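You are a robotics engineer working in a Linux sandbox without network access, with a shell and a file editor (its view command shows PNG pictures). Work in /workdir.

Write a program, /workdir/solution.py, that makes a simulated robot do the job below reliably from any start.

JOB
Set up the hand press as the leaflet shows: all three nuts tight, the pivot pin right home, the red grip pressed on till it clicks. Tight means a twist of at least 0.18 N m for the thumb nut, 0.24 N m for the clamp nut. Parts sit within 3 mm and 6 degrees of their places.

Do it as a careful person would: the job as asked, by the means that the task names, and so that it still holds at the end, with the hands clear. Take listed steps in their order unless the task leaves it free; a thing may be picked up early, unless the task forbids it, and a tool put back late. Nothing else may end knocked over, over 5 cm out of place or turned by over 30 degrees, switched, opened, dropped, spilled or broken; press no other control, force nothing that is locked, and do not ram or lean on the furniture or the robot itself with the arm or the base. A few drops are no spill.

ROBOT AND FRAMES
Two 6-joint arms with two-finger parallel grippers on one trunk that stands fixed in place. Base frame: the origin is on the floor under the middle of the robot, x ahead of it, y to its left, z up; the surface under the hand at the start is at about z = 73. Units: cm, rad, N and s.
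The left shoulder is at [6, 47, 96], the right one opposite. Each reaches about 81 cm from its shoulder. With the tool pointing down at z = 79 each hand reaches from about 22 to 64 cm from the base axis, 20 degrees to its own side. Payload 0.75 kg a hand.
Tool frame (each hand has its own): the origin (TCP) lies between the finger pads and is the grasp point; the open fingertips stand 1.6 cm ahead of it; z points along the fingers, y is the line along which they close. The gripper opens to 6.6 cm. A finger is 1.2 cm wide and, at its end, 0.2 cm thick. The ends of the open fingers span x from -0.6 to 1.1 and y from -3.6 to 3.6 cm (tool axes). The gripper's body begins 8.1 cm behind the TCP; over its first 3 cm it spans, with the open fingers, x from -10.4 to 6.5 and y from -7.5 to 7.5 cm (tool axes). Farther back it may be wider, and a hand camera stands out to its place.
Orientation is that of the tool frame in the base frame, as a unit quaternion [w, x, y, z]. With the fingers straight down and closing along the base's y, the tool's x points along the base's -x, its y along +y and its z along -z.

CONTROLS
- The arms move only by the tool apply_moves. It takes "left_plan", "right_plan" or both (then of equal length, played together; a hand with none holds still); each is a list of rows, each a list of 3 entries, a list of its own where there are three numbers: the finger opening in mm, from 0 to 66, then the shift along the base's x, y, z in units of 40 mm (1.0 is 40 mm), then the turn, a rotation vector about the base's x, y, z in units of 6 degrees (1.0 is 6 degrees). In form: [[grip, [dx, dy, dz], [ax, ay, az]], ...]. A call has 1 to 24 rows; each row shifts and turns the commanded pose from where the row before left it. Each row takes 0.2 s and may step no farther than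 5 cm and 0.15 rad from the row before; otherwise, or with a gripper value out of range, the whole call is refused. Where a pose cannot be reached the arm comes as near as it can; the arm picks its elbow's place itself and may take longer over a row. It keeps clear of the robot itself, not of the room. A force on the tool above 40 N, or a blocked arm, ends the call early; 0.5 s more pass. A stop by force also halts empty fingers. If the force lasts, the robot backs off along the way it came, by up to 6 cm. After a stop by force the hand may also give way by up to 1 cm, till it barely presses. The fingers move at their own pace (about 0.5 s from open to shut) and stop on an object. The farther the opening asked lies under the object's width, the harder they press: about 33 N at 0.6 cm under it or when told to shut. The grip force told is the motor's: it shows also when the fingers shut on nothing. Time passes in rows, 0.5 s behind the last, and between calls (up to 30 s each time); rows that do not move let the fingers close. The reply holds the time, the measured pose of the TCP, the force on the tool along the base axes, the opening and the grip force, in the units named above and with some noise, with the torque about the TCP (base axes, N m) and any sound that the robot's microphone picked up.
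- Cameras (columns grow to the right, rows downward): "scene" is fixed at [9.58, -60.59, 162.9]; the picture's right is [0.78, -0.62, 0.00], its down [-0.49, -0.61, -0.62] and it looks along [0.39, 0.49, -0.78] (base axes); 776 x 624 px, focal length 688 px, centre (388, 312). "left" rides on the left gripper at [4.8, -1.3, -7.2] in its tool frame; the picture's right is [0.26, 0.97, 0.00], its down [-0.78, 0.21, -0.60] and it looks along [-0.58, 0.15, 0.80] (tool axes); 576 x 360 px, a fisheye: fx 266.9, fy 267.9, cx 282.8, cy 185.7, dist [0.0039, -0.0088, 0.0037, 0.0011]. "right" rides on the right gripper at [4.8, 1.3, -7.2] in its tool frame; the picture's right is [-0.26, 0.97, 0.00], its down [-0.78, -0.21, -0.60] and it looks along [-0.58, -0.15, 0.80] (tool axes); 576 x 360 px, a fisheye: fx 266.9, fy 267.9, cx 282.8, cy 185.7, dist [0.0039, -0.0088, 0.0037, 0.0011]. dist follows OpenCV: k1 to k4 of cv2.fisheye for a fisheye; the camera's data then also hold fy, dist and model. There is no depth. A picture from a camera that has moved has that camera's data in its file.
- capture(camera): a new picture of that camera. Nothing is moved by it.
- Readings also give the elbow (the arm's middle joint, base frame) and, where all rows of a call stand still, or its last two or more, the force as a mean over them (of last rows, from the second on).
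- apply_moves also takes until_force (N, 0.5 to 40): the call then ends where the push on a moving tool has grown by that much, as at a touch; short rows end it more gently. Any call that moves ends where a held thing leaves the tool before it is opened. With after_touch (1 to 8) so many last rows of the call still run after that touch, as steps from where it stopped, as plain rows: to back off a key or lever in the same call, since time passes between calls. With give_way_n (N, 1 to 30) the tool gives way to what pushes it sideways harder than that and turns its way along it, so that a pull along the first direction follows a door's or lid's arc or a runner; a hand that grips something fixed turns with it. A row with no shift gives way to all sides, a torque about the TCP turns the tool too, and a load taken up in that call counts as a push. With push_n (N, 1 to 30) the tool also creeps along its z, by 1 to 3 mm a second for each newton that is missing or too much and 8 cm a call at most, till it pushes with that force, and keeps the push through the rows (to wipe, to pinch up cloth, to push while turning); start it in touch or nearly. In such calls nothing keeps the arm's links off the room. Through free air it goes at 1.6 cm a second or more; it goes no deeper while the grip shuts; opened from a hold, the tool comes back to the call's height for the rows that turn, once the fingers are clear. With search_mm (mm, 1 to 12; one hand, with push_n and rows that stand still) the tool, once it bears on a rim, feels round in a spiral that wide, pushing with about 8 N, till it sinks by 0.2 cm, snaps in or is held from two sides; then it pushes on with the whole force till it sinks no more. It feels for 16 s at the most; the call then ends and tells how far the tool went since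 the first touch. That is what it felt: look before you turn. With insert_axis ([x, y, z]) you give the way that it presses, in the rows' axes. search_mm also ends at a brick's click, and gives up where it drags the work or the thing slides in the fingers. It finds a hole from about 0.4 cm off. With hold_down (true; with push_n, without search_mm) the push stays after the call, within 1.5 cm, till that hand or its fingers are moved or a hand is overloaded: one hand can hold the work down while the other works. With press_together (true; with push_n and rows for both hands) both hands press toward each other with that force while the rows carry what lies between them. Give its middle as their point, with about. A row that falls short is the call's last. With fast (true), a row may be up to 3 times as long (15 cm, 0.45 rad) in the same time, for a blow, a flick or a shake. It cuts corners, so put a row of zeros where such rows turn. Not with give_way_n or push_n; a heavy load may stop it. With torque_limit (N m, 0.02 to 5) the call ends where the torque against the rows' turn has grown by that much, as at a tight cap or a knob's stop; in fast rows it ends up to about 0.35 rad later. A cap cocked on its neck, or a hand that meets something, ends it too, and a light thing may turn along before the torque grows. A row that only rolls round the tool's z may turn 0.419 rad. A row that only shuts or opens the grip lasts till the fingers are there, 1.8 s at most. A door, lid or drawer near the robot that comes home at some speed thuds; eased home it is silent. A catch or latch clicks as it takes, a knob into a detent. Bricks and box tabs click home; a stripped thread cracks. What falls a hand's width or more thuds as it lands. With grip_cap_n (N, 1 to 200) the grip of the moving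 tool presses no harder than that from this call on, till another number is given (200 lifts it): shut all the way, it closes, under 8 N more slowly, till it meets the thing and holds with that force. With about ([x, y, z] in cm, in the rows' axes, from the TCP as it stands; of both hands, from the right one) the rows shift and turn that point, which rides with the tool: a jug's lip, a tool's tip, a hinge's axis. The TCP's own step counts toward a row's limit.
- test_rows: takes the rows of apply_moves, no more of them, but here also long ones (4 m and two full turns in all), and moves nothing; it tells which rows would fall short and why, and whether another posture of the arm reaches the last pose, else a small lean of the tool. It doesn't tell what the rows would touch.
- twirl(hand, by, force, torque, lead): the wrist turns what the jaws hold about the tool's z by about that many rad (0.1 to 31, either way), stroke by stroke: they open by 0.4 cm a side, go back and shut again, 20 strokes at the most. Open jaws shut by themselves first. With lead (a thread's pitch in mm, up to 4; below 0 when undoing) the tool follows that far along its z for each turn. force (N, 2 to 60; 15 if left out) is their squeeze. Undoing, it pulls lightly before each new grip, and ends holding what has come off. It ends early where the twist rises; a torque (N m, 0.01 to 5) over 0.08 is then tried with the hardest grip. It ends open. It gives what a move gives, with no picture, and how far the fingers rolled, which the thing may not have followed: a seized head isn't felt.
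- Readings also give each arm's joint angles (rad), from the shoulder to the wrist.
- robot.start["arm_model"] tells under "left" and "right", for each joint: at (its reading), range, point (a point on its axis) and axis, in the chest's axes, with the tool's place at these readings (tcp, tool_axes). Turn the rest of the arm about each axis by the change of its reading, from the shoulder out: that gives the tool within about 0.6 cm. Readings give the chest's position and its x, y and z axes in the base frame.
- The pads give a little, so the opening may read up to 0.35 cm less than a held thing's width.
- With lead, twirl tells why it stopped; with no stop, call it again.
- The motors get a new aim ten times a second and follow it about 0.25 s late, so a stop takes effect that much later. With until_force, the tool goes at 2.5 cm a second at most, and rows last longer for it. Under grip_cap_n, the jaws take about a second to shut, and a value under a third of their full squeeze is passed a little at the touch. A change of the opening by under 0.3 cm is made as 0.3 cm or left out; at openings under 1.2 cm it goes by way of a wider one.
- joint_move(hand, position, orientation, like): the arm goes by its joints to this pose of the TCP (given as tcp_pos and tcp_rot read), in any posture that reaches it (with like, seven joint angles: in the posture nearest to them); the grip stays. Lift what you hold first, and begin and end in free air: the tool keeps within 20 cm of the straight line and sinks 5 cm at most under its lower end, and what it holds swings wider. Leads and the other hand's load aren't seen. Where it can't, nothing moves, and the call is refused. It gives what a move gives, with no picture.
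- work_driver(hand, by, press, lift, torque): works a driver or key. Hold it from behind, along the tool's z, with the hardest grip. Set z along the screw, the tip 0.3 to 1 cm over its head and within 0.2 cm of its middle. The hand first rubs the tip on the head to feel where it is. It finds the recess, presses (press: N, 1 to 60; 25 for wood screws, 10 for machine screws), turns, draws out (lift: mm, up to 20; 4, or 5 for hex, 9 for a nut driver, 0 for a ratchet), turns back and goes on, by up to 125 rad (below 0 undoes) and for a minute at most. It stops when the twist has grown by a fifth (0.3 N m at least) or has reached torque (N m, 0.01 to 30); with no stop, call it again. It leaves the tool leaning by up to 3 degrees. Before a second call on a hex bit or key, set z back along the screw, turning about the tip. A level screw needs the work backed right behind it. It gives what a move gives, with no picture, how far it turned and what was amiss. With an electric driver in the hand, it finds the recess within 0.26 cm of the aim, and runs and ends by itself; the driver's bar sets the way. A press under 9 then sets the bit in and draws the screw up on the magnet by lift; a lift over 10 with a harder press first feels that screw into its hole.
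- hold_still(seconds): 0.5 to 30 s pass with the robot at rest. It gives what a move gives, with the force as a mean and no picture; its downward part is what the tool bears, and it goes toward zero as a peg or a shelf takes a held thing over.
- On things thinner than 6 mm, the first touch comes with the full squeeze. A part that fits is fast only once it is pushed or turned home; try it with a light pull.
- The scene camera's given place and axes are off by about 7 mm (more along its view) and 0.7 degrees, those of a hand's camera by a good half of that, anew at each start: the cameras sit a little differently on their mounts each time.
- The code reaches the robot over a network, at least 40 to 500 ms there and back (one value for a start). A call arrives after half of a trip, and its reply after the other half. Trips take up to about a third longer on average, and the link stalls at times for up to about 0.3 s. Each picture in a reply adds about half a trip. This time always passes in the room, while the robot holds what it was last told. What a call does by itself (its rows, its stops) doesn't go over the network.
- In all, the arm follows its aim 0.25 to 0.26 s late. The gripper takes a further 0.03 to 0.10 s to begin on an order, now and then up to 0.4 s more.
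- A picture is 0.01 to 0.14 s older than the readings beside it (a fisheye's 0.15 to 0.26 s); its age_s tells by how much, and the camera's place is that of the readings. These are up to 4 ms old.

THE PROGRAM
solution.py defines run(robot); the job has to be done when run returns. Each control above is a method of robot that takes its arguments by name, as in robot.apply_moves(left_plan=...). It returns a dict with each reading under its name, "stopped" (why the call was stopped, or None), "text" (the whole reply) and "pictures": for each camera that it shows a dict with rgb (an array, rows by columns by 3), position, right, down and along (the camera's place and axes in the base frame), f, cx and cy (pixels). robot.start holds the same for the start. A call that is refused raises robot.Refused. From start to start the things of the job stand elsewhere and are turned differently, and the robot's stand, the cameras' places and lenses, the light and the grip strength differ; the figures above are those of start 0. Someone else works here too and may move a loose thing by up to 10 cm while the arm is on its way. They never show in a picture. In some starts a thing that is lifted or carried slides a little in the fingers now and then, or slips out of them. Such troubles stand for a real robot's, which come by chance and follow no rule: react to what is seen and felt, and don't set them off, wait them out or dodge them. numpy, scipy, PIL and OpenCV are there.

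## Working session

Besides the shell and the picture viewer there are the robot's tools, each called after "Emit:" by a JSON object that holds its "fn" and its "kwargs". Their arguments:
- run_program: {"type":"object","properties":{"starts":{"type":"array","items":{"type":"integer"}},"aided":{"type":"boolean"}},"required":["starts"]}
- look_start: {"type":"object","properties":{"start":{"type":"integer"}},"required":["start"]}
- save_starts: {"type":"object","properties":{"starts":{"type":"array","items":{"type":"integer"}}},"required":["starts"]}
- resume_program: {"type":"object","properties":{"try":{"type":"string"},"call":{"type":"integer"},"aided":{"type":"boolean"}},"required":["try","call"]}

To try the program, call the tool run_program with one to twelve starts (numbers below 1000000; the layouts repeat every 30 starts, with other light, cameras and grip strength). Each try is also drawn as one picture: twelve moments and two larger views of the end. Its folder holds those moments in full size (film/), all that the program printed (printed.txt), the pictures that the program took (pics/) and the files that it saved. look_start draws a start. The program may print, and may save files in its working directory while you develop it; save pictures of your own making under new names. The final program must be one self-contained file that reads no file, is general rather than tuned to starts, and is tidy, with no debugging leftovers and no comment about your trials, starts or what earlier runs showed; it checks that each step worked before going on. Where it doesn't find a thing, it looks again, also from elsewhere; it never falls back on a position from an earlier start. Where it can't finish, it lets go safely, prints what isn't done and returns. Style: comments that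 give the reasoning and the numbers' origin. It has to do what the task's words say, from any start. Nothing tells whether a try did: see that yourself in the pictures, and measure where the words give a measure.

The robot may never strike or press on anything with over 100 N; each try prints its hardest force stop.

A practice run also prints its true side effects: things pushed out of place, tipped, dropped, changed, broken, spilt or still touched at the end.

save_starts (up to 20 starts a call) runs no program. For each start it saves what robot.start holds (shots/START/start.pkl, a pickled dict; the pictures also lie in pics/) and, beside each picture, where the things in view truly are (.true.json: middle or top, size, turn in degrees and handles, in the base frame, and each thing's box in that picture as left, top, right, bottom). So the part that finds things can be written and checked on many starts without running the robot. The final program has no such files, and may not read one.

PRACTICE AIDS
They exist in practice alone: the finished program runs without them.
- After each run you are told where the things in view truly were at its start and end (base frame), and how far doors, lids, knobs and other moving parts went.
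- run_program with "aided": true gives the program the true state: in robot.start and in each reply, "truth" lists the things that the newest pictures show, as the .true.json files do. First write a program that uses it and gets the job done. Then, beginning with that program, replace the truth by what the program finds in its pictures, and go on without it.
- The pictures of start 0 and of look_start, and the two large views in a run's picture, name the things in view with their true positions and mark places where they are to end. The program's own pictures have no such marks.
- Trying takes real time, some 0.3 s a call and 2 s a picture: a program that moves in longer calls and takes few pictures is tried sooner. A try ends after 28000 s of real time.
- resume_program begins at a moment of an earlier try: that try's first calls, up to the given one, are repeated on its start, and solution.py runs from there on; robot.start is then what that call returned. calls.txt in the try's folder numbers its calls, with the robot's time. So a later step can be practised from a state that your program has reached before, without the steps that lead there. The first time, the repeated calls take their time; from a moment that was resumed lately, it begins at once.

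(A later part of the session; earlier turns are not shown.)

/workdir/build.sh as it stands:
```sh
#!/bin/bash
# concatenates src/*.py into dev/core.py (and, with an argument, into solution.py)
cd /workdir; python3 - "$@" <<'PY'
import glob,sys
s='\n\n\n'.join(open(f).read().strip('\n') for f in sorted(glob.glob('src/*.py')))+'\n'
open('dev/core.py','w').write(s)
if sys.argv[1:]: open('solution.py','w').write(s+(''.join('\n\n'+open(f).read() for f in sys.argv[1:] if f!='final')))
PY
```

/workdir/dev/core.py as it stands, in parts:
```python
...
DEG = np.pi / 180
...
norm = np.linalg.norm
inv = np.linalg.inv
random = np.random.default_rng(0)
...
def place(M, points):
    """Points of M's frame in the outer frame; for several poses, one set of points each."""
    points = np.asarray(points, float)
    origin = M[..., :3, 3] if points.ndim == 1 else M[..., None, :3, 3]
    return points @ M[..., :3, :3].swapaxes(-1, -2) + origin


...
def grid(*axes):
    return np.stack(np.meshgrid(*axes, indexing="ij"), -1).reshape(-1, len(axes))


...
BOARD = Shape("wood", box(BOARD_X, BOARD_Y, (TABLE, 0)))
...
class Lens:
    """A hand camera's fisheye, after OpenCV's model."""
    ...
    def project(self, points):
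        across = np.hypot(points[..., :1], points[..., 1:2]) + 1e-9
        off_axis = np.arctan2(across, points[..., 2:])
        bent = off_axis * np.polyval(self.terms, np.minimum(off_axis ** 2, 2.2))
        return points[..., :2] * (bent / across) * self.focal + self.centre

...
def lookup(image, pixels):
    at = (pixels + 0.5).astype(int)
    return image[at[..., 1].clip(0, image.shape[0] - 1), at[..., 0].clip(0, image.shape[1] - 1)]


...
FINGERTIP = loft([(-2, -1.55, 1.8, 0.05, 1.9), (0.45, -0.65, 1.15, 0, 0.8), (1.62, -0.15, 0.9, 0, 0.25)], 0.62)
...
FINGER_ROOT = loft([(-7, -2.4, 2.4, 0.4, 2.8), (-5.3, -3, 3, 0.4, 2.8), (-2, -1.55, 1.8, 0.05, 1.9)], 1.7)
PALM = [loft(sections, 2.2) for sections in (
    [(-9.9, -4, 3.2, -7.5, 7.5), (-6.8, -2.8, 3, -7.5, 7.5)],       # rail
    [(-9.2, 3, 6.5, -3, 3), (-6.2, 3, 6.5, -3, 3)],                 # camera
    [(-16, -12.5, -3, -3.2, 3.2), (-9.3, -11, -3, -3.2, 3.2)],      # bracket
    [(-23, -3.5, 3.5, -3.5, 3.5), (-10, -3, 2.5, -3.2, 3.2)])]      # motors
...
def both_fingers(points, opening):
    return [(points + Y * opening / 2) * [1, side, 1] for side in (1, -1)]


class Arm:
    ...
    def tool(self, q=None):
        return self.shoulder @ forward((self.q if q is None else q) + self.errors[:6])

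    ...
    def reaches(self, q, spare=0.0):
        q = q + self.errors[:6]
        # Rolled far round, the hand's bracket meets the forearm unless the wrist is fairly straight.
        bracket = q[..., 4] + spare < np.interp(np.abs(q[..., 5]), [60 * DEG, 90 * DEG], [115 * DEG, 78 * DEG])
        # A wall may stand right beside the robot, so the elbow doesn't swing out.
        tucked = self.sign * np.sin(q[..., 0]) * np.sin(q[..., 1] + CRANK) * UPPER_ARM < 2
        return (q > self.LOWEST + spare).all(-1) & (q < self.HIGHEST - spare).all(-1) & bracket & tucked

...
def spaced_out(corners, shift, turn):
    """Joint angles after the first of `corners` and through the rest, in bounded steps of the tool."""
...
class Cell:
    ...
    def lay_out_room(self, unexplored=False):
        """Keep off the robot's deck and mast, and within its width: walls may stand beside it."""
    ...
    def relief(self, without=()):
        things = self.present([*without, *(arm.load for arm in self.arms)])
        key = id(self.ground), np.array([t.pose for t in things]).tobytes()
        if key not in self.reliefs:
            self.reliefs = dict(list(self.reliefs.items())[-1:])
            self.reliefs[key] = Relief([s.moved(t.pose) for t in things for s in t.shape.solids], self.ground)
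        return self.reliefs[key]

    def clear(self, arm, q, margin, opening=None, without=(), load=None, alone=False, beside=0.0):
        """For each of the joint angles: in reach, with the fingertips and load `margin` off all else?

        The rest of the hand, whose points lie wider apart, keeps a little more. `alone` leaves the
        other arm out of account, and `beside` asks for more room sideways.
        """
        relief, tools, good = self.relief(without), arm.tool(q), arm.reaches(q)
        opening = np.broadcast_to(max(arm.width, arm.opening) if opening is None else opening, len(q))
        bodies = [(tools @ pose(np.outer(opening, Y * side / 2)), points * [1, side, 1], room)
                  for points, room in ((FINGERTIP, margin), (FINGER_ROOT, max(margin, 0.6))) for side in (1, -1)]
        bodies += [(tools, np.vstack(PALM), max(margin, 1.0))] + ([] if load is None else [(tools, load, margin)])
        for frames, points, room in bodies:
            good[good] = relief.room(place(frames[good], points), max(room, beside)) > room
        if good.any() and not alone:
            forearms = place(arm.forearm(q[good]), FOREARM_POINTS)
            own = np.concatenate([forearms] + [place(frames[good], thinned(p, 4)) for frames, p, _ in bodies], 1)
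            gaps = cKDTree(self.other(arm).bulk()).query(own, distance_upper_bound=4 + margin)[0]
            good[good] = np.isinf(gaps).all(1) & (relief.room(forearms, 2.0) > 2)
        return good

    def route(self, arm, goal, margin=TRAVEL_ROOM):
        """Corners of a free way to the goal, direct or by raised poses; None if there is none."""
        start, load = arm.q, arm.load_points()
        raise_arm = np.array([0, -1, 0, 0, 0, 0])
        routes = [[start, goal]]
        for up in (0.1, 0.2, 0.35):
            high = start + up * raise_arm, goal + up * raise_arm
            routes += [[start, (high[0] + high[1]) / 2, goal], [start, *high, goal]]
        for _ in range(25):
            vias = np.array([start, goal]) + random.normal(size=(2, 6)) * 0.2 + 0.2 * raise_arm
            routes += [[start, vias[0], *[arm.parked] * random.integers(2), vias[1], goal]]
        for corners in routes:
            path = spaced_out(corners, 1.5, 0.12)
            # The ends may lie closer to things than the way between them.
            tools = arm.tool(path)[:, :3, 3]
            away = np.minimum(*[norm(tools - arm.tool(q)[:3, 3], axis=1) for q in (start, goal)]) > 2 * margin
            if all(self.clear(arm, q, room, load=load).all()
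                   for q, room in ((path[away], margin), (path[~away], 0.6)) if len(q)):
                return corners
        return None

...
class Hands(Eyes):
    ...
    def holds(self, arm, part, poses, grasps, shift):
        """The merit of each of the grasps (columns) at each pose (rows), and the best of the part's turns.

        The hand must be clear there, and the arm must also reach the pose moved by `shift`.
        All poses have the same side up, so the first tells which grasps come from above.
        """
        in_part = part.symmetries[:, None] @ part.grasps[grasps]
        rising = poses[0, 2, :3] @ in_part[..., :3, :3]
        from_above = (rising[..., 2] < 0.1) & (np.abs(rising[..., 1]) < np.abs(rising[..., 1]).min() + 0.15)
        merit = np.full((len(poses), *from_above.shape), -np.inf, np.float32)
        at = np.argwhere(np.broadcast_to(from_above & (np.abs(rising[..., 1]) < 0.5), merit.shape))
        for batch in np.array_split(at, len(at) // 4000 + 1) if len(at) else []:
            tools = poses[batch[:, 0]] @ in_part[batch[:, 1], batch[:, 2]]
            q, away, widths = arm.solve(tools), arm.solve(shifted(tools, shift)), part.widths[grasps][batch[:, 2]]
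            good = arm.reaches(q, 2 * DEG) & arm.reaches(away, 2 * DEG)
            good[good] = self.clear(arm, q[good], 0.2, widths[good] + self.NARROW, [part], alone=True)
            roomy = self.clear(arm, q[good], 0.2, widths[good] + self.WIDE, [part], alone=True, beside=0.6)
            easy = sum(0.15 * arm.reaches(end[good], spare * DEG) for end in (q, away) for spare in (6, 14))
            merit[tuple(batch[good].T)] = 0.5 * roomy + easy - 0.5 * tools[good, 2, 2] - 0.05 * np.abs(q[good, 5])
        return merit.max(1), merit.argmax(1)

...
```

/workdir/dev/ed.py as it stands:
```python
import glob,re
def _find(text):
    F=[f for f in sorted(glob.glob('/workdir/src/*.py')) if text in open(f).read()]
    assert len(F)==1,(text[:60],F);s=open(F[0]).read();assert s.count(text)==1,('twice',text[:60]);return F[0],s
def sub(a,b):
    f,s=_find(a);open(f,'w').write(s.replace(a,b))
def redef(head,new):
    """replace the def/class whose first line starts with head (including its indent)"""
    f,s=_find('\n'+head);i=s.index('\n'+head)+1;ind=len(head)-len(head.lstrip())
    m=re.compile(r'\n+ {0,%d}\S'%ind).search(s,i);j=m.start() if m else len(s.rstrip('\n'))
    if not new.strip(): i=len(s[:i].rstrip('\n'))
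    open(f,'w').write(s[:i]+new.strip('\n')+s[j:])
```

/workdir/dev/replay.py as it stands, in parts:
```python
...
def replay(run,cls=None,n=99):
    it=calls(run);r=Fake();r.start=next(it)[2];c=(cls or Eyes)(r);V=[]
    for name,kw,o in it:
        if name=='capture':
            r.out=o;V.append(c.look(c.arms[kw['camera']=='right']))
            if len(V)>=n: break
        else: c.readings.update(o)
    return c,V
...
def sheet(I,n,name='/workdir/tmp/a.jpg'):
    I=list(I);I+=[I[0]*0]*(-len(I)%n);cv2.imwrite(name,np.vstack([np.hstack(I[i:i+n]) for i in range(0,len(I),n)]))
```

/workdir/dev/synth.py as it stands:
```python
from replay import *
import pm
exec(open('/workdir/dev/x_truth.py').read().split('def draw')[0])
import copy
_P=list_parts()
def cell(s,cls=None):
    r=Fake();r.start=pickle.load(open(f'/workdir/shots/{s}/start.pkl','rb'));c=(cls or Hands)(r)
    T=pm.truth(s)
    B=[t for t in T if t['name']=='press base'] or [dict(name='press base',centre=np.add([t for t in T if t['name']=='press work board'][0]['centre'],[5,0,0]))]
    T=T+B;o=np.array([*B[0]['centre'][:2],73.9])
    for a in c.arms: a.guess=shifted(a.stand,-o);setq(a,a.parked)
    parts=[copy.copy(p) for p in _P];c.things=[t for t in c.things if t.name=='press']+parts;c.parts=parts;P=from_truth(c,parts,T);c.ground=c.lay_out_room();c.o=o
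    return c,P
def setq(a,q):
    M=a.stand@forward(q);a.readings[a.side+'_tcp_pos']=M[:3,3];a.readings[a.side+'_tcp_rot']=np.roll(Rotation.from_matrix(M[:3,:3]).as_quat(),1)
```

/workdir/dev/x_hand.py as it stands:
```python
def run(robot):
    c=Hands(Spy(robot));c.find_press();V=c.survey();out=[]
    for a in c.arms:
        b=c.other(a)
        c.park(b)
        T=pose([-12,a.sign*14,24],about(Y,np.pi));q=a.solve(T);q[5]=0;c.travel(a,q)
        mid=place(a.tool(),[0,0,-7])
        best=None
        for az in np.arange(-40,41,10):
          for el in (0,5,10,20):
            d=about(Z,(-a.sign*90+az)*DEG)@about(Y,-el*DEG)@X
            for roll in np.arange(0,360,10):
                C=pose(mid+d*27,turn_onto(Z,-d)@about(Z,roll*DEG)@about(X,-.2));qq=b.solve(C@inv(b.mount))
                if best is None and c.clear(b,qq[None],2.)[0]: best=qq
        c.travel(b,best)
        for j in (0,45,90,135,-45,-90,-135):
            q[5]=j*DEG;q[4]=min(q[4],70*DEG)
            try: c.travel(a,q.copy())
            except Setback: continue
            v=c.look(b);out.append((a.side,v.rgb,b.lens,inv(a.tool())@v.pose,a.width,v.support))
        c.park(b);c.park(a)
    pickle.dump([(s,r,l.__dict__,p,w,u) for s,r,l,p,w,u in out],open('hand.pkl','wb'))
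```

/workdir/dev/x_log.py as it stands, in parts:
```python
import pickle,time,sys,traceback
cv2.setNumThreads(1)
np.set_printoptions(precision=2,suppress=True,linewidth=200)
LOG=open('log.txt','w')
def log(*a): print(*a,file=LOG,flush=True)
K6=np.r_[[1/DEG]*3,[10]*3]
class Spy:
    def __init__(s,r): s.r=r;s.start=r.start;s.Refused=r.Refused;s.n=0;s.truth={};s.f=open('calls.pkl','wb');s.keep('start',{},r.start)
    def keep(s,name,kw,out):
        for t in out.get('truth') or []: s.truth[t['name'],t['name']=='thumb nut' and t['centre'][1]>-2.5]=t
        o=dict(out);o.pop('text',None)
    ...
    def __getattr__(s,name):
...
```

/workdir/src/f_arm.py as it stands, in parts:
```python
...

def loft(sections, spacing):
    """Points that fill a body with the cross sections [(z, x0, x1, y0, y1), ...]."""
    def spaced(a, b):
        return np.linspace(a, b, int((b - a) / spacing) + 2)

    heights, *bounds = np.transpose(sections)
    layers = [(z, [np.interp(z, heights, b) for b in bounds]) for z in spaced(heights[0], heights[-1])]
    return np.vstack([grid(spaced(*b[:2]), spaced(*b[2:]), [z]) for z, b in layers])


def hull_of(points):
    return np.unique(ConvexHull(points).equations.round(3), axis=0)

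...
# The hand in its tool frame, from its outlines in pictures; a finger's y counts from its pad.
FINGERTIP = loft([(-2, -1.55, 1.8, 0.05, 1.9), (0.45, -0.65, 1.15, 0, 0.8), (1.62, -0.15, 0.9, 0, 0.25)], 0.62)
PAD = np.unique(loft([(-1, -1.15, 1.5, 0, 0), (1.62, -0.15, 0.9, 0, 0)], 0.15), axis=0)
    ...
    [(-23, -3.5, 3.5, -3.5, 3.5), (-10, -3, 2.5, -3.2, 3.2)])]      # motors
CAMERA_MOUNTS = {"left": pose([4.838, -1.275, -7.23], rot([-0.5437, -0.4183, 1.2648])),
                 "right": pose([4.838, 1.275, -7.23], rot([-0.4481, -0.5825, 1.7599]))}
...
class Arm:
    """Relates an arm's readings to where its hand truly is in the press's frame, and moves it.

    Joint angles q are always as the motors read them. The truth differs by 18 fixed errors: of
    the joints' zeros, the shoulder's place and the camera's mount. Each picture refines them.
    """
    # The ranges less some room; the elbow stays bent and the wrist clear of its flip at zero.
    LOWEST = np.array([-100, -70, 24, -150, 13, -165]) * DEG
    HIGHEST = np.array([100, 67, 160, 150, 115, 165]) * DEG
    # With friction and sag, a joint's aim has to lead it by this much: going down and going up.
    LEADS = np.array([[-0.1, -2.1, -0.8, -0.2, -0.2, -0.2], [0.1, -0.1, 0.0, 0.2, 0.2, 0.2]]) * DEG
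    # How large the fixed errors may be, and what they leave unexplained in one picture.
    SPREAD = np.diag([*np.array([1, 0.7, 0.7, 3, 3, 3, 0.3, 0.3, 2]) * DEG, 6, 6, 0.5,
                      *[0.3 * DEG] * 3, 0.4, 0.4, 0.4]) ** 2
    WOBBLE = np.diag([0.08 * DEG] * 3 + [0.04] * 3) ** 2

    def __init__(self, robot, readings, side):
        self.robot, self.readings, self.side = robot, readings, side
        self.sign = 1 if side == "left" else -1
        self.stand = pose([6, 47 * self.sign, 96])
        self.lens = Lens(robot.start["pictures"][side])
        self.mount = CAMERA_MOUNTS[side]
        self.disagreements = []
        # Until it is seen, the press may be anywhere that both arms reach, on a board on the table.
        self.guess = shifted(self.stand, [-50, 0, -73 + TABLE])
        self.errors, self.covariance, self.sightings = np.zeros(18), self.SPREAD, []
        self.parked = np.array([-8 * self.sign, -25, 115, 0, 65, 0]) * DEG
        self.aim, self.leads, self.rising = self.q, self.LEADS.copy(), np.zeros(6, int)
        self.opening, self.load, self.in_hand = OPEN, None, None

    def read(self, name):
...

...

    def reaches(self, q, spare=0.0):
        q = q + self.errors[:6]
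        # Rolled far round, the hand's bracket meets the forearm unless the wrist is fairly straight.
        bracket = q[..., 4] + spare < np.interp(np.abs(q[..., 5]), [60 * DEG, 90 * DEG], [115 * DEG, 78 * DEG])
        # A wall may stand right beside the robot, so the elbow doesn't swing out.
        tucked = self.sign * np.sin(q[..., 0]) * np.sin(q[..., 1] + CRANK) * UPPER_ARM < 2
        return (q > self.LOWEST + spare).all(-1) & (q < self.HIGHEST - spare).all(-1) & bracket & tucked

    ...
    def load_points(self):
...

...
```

Emit:
{"fn": "run_program", "kwargs": {"starts": [7]}}

```text
start 7: the program crashed; ended at 57 s after 31 calls; force stops 0; side effects: none; picture: runs/014_start7/film.png
truly, at the start (base frame, cm): lower die middle [43.1, 8.3, 75.1], turned -80.0 degrees; guide fence middle [23.1, -20.1, 74.3], turned -80.0 degrees; square spacer middle [52.0, 29.5, 76.6], turned -112.0 degrees; press head middle [52.6, 16.9, 78.2], turned -77.0 degrees; thick washer middle [29.5, 13.5, 74.9], turned -90.0 degrees; return spring middle [50.9, -39.1, 75.0], turned 100.0 degrees; press ram middle [53.1, -22.8, 78.5], turned -146.0 degrees; press lever middle [48.3, -26.8, 77.6], turned -85.0 degrees; pivot pin middle [29.5, -31.1, 75.5], turned -38.0 degrees; thumb nut middle [37.8, 14.4, 74.5], turned -97.0 degrees; thumb nut middle [35.4, -21.0, 74.5], turned -18.0 degrees; clamp nut middle [32.1, 18.4, 74.9], turned -90.0 degrees; lever grip middle [36.0, -29.1, 77.1], turned -10.0 degrees; press base middle [45.5, -2.5, 82.5], turned -90.0 degrees; press work board middle [40.5, -2.5, 75.4], turned -90.0 degrees
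truly, at the end (base frame, cm): lower die middle [43.1, 8.3, 75.1], turned -80.0 degrees; guide fence middle [23.1, -20.1, 74.3], turned -80.0 degrees; square spacer middle [52.0, 29.5, 76.6], turned -112.0 degrees; press head middle [52.6, 16.9, 78.2], turned -77.0 degrees; thick washer middle [29.5, 13.5, 74.9], turned -90.0 degrees; return spring middle [50.9, -39.1, 75.0], turned 100.0 degrees; press ram middle [53.1, -22.8, 78.5], turned -146.0 degrees; press lever middle [48.3, -26.8, 77.6], turned -85.0 degrees; pivot pin middle [29.5, -31.1, 75.5], turned -38.0 degrees; thumb nut middle [37.8, 14.4, 74.5], turned -97.0 degrees; thumb nut middle [35.4, -21.0, 74.5], turned -18.0 degrees; clamp nut middle [32.1, 18.4, 74.9], turned -90.0 degrees; lever grip middle [36.0, -29.1, 77.1], turned -10.0 degrees; press work board middle [40.5, -2.5, 75.4], turned -90.0 degrees; press base middle [45.5, -2.5, 82.5], turned -90.0 degrees
Traceback (most recent call last):
  File "solution.py", line 1227, in run
    c=Hands(Spy(robot));c.find_press();V=c.survey();out=[]
                                         ~~~~~~~~^^
  File "solution.py", line 937, in survey
    self.park(arm)
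    ~~~~~~~~~^^^^^
  File "solution.py", line 829, in park
    self.travel(arm, arm.parked)
    ~~~~~~~~~~~^^^^^^^^^^^^^^^^^
  File "solution.py", line 822, in travel
    raise Setback("no free way for the arm")
<run_path>.Setback: no free way for the arm
```

```bash
cd /workdir && cat runs/014*/log.txt; cat > dev/hand.py <<'E'
from replay import *
D=pickle.load(open(glob.glob('/workdir/runs/014*/hand.pkl')[0],'rb'));I=[]
for s,rgb,l,C,w,u in D:
    L=Lens.__new__(Lens);L.__dict__=l;z=2;im=cv2.resize((255*(rgb[...,::-1]/255)**.6).astype(np.uint8),None,fx=z,fy=z,interpolation=cv2.INTER_CUBIC)
    pr=lambda P:(L.project(place(inv(C),P))+.5)*z
    palm=PALM if 'palm' not in dir(core) else palm(s)
    for b in both_fingers(FINGERTIP,w)+both_fingers(FINGER_ROOT,w)+palm: cv2.polylines(im,[cv2.convexHull(pr(b).astype(np.int32))],True,(0,0,255))
    a,b=pr(np.array([[0,0,-8.],[0,0,0]]));ang=np.degrees(np.arctan2(*(b-a)))
    M=cv2.getRotationMatrix2D(a.tolist(),-ang,1);M[:,2]+=[250,220]-a;I.append(cv2.warpAffine(im,M,(500,440)));print(s,C[:3,3],u)
sheet(I[:12],4)
E
./py hand.py
```

```text
Traceback (most recent call last):
  File "/workdir/dev/hand.py", line 2, in <module>
    D=pickle.load(open(glob.glob('/workdir/runs/014*/hand.pkl')[0],'rb'));I=[]
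                       ~~~~~~~~~~~~~~~~~~~~~~~~~~~~~~~~~~~~~~~~^^^
IndexError: list index out of range
```

View /workdir/tmp/a.jpg

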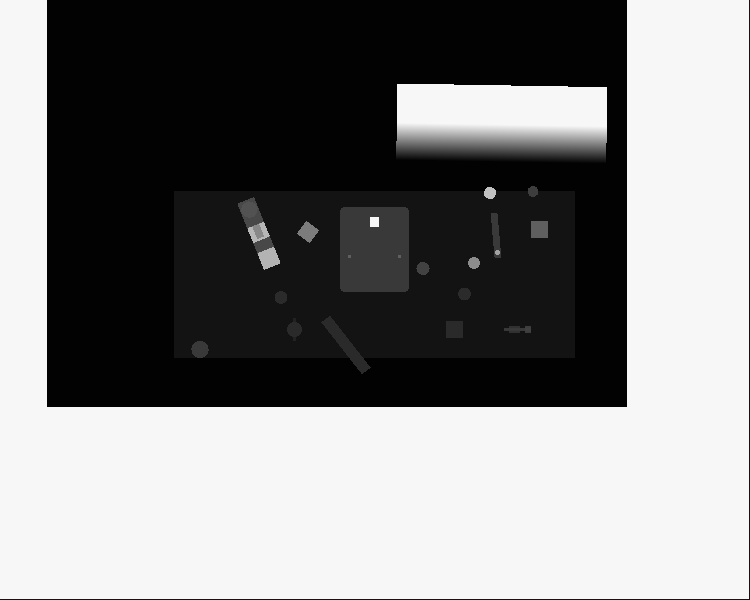

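```bash
cd /workdir && ./py - <<'E'
from replay import *
c,V=replay('014_start7');c.ground=c.lay_out_room(True)
for a in c.arms:
    print(a.q/DEG,a.tool()[:3,3],a.errors[:6]/DEG)
    P=spaced_out([a.q,a.parked],1.5,.12);print(a.reaches(P)*1,c.clear(a,P,2.)*1,c.clear(a,P,.6)*1,sep='\n')
E
```

```text
[ -7.86 -26.07 115.5   -0.16  64.7   -0.17] [-8.94 45.2  33.8 ] [ 0.13  0.1   0.15 -1.63  1.36  3.45]
[1]
[1]
[1]
[  85.42   -7.99  145.09  -59.49   68.47 -110.29] [-22.1  -25.77  18.61] [-0.05  0.2  -0.16  0.83 -0.43  2.71]
[1 1 1 1 1 1 1 1 1 1 1 1 1 1 1 1 1 0 0 0 0 0 0 0 0 0 0 0 1 1 1 1 1 1]
[1 1 1 1 1 1 1 1 1 1 1 1 1 1 1 1 1 0 0 0 0 0 0 0 0 0 0 0 1 1 1 1 1 1]
[1 1 1 1 1 1 1 1 1 1 1 1 1 1 1 1 1 0 0 0 0 0 0 0 0 0 0 0 1 1 1 1 1 1]
```

```bash
cd /workdir && ./py - <<'E'
from ed import *
import re
p='/workdir/src/f_arm.py';s=open(p).read()
i=s.index('    # The ranges less some room');j=s.index('    # With friction and sag')
s=s[:i]+'''    # Within the joints' ranges the elbow stays bent and doesn't swing back, where a wall may be,
    # and the wrist stays clear of its flip at zero. Far parts need all of the shoulder's 70 degrees.
    LOWEST = np.array([-100, -15, 22, -170, 10, -170]) * DEG
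    HIGHEST = np.array([100, 70, 160, 170, 115, 170]) * DEG
'''+s[j:]
open(p,'w').write(s)
redef('    def reaches(','''
    def reaches(self, q, spare=0.0):
        # Rolled far round, the hand's bracket meets the forearm unless the wrist is fairly straight.
        bracket = q[..., 4] + spare < np.interp(np.abs(q[..., 5]), [60 * DEG, 90 * DEG], [115 * DEG, 77 * DEG])
        return (q > self.LOWEST + spare).all(-1) & (q < self.HIGHEST - spare).all(-1) & bracket
''')
sub('[-8 * self.sign, -25, 115, 0, 65, 0]','[-8 * self.sign, -11, 102, 0, 72, 0]')
sub('good = arm.reaches(q, 2 * DEG) & arm.reaches(away, 2 * DEG)','good = arm.reaches(q, 0.5 * DEG) & arm.reaches(away, DEG)')
sub('relief, tools, good = self.relief(without), arm.tool(q), arm.reaches(q)','relief, tools, good = self.relief(without), arm.tool(q), arm.reaches(q, -DEG)')
redef('    def route(','''
    def route(self, arm, goal):
        """Corners of a free way to the goal, direct or by raised poses; None if there is none."""
        start, load = arm.q, arm.load_points()
        ends, upward = np.array([start, goal]), np.array([0, -1, 0.1, 0, 0, 0])
        detours = [np.zeros((0, 6))]
        for up in (0.06, 0.12, 0.2, 0.35):
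            detours += [[ends.mean(0) + up * upward], ends + up * upward]
        for spread in np.linspace(0.05, 0.3, 40):
            near = ends + spread * (random.normal(size=(2, 6)) * random.random((2, 1)) + upward)
            detours += [np.insert(near, 1, ends.mean(0) + random.random(6) * (arm.parked - ends.mean(0)), axis=0)]
        for detour in detours:
            corners = [start, *np.clip(detour, arm.LOWEST, arm.HIGHEST), goal]
            path = spaced_out(corners, 1.5, 0.12)
            # The ends may lie closer to things than the way between them.
            away = norm(arm.tool(path)[:, None, :3, 3] - arm.tool(ends)[:, :3, 3], axis=2).min(1) > 5
            if all(self.clear(arm, q, room, load=load).all()
                   for q, room in ((path[away], self.TRAVEL_ROOM), (path[~away], 0.6)) if len(q)):
                return corners
        return None
''')
E
./build.sh dev/x_log.py dev/x_truth.py dev/x_hand.py
```

```text
(no output)
```

Emit:
{"fn": "run_program", "kwargs": {"starts": [7]}}

```text
start 7: the program ran to its end; ended at 151 s after 76 calls; force stops 0; side effects: none; picture: runs/015_start7/film.png
truly, at the start (base frame, cm): lower die middle [43.1, 8.3, 75.1], turned -80.0 degrees; guide fence middle [23.1, -20.1, 74.3], turned -80.0 degrees; square spacer middle [52.0, 29.5, 76.6], turned -112.0 degrees; press head middle [52.6, 16.9, 78.2], turned -77.0 degrees; thick washer middle [29.5, 13.5, 74.9], turned -90.0 degrees; return spring middle [50.9, -39.1, 75.0], turned 100.0 degrees; press ram middle [53.1, -22.8, 78.5], turned -146.0 degrees; press lever middle [48.3, -26.8, 77.6], turned -85.0 degrees; pivot pin middle [29.5, -31.1, 75.5], turned -38.0 degrees; thumb nut middle [37.8, 14.4, 74.5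], turned -97.0 degrees; thumb nut middle [35.4, -21.0, 74.5], turned -18.0 degrees; clamp nut middle [32.1, 18.4, 74.9], turned -90.0 degrees; lever grip middle [36.0, -29.1, 77.1], turned -10.0 degrees; press base middle [45.5, -2.5, 82.5], turned -90.0 degrees; press work board middle [40.5, -2.5, 75.4], turned -90.0 degrees
truly, at the end (base frame, cm): lower die middle [43.1, 8.3, 75.1], turned -80.0 degrees; guide fence middle [23.1, -20.1, 74.3], turned -80.0 degrees; square spacer middle [52.0, 29.5, 76.6], turned -112.0 degrees; press head middle [52.6, 16.9, 78.2], turned -77.0 degrees; thick washer middle [29.5, 13.5, 74.9], turned -90.0 degrees; return spring middle [50.9, -39.1, 75.0], turned 100.0 degrees; press ram middle [53.1, -22.8, 78.5], turned -146.0 degrees; press lever middle [48.3, -26.8, 77.6], turned -85.0 degrees; pivot pin middle [29.5, -31.1, 75.5], turned -38.0 degrees; thumb nut middle [37.8, 14.4, 74.5], turned -97.0 degrees; thumb nut middle [35.4, -21.0, 74.5], turned -18.0 degrees; clamp nut middle [32.1, 18.4, 74.9], turned -90.0 degrees; lever grip middle [36.0, -29.1, 77.1], turned -10.0 degrees; leaflet middle [74.1, -25.4, 86.3], turned -93.0 degrees
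```

```bash
cd /workdir && cat runs/015*/log.txt; sed -i 's/014/015/' dev/hand.py; ./py hand.py
```

```text
left [ -4.55 -25.89  -5.58] 0.7230482674347347
left [-21.74 -14.96  -5.82] 0.7316378852189614
left [-25.82   4.62  -5.57] 0.7357176154270423
left [-15.13  21.63  -5.44] 0.7405221582766216
left [ 15.11 -21.42  -4.88] 0.7275979840850727
left [26.04 -4.52 -5.54] 0.7541837777868247
left [21.49 15.17 -5.19] 0.7540118631895594
right [-25.09   2.19  -2.64] 0.8797965566834565
right [-16.16  19.24  -2.52] 0.9032577167339236
right [ 2.17 25.05 -2.4 ] 0.893447837511158
right [19.  16.3 -2.5] 0.8959414362745376
right [-19.13 -16.21  -2.27] 0.8982429792517964
right [ -2.   -24.91  -2.45] 0.8956055421453556
right [ 16.13 -19.08  -2.26] 0.8992407540145564
```

View /workdir/tmp/a.jpg

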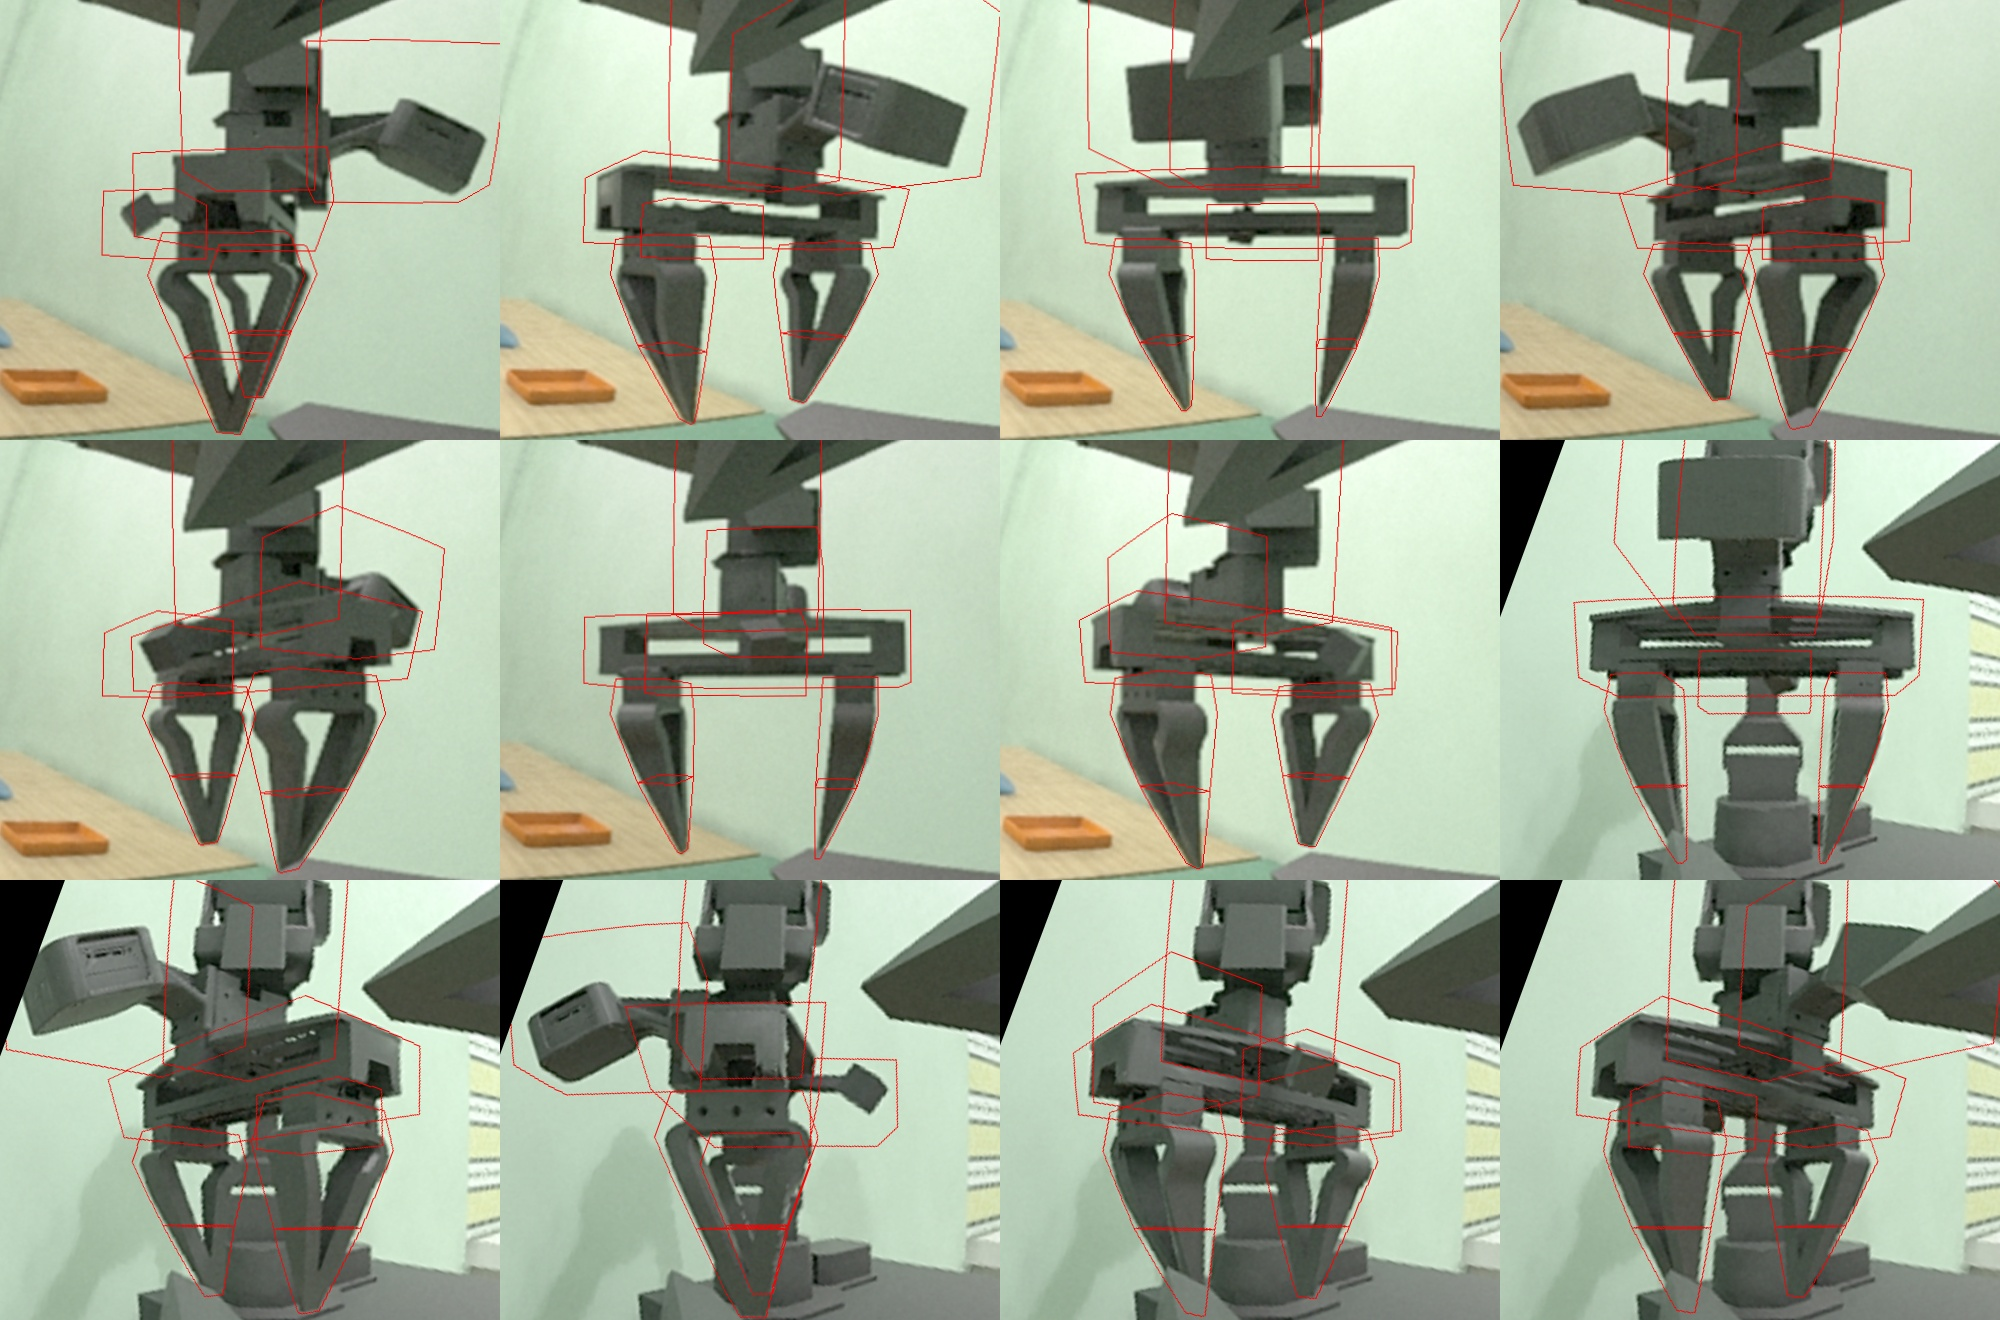

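```bash
cd /workdir && ./py - <<'E'
from replay import *
D=pickle.load(open(glob.glob('/workdir/runs/015*/hand.pkl')[0],'rb'))
xs,ys,zs=np.arange(-13,8,.1),np.arange(-9,9,.1),np.arange(-16,2.5,.1)
out=[]
for side in('left','right'):
    P=grid(xs,ys,zs).astype(np.float32);idx=np.arange(len(P))
    for s,rgb,l,C,w,u in D:
        if s!=side: continue
        L=Lens.__new__(Lens);L.__dict__=l
        g=cv2.resize(rgb[...,1].astype(np.float32),None,fx=4,fy=4,interpolation=cv2.INTER_CUBIC)
        k=np.concatenate([lookup(g,(L.project(place(inv(C),P[i]))+.5)*4-.5)<125 for i in np.array_split(idx,20)]);idx=idx[k]
    Vx=np.zeros(len(P),bool);Vx[idx]=1;Vx=Vx.reshape(len(xs),len(ys),len(zs))
    for A,h in((Vx.any(1).T,xs),(Vx.any(0).T,ys)):
        im=cv2.cvtColor(cv2.resize(255-A.astype(np.uint8)*120,None,fx=4,fy=4,interpolation=0),cv2.COLOR_GRAY2BGR)
        for v in range(-16,10):
            x=int((v-h[0])*40)+2;y=int((v-zs[0])*40)+2;cv2.line(im,(x,0),(x,999),(255,180,180));cv2.line(im,(0,y),(999,y),(255,180,180));cv2.putText(im,str(v),(x,12),0,.4,(0,0,255));cv2.putText(im,str(v),(0,y),0,.4,(0,0,255))
        out.append(im)
    Q=P[idx];k=Q[Q[:,0]>4.3];print(k.min(0),k.max(0))
cv2.imwrite('/workdir/tmp/a.jpg',np.vstack([np.hstack(out[:2]),np.hstack(out[2:])]))
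E
```

```text
[ 4.4 -4.1 -9.1] [ 6.3  3.5 -7.2]
[ 4.4 -3.6 -9.3] [6.3 4.1 2.4]
```

View /workdir/tmp/a.jpg

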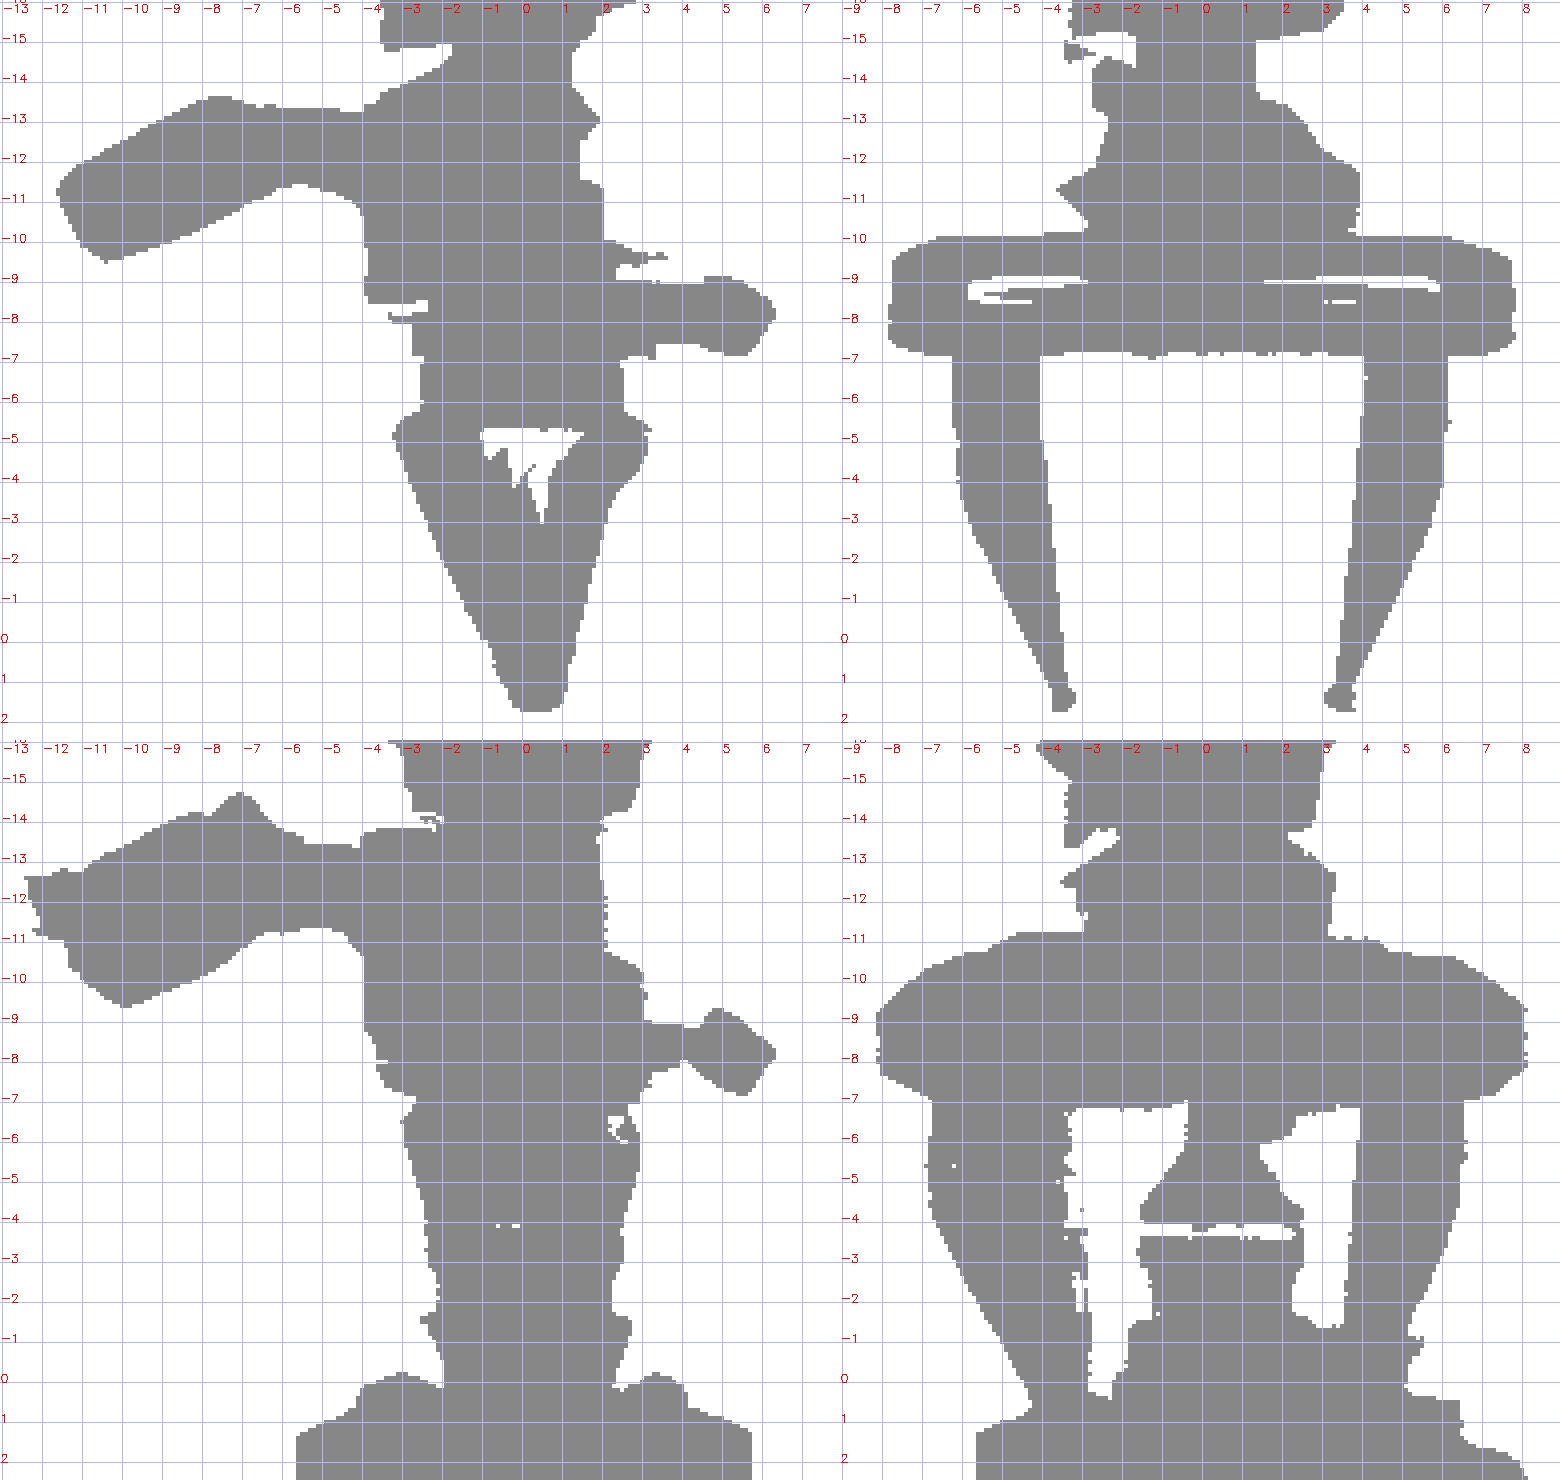

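```bash
cd /workdir && ./py - <<'E'
from ed import *
redef('def loft(','''
def loft(sections, spacing):
    """Points on the skin of a body with the cross sections [(z, x0, x1, y0, y1), ...]."""
    def spaced(a, b):
        return np.linspace(a, b, int(np.ceil(np.abs(b - a).max() / spacing)) + 1)

    sections, points = np.array(sections, float), []
    for z, x0, x1, y0, y1 in np.vstack([spaced(a, b) for a, b in zip(sections, sections[1:])]):
        points += [p for p in grid(spaced(x0, x1), spaced(y0, y1), [z])
                   if p[0] in (x0, x1) or p[1] in (y0, y1) or z in sections[[0, -1], 0]]
    return np.unique(points, axis=0)
''')
p='/workdir/src/f_arm.py';s=open(p).read()
i=s.index('FINGERTIP = loft');j=s.index('CAMERA_MOUNTS =')
s=s[:i]+'''PAD = loft([(-1, -1.15, 1.5, 0, 0), (1.62, -0.15, 0.9, 0, 0)], 0.15)
FINGERTIP = loft([(-2, -1.65, 1.8, 0.3, 1.9), (0.45, -0.65, 1.15, 0, 0.8), (1.62, -0.15, 0.9, 0, 0.25)], 0.62)
FINGER_ROOT = loft([(-7, -2.4, 2.4, 0.6, 2.8), (-5.2, -3, 3, 0.6, 2.8), (-2, -1.65, 1.8, 0.3, 1.9)], 1.7)
PALM = [loft(sections, 1.9) for sections in (
    [(-10, -2.9, 2.3, -7.5, 7.5), (-7.1, -2.8, 2.3, -7.5, 7.5)],                                    # rail
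    [(-9.3, 3.5, 5.3, -2.5, 2.5), (-8.2, 3.5, 6.5, -2.5, 2.5), (-7.1, 3.8, 5.7, -2.5, 2.5)],        # camera
    [(-13.8, -8.2, -5, -2.6, 2.6), (-11.6, -11.7, -5, -2.6, 2.6), (-9.4, -10.7, -5, -2.6, 2.6)],    # bracket
    [(-15, -3.6, 3, -3.5, 3.5), (-8.3, -4, 2.2, -3.3, 3.9)])]                                       # motor
PALM.append(loft([(-23, -3.5, 3.5, -3.5, 3.5), (-15, -3.5, 3.5, -3.5, 3.5)], 3.5))                  # wrist
'''+s[j:]
open(p,'w').write(s)
sub("np.vstack(PALM), max(margin, 1.0))","np.vstack(PALM), max(margin, 0.6))")
E
./build.sh; ./py - <<'E'
from synth import *
print(len(FINGERTIP),len(FINGER_ROOT),[len(p) for p in PALM])
I=[]
for s in (1,5,13,7):
    c,P=cell(s);p=c.robot.start['pictures']['scene'];im=p['rgb'][...,::-1].copy()
    R=np.array([p['right'],p['down'],p['along']])
    def pr(P):
        c=(np.array(P)-p['position'])@R.T;return (c[:2]/c[2]*p['f']+[p['cx'],p['cy']]).round().astype(int).tolist()
    for x in (15,17,19): cv2.line(im,pr([x,-57,83.3]),pr([x,57,83.3]),(0,0,255))
    for t in c.things:
        if t.name=='leaflet' or t.shape is BOARD:
            for u in place(t.pose,t.shape.pieces[:,0])+c.o: cv2.circle(im,pr(u),0,(255,0,255))
    I.append(im)
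sheet(I,2)
E
```

```text
94 54 [94, 30, 68, 98, 34]
```

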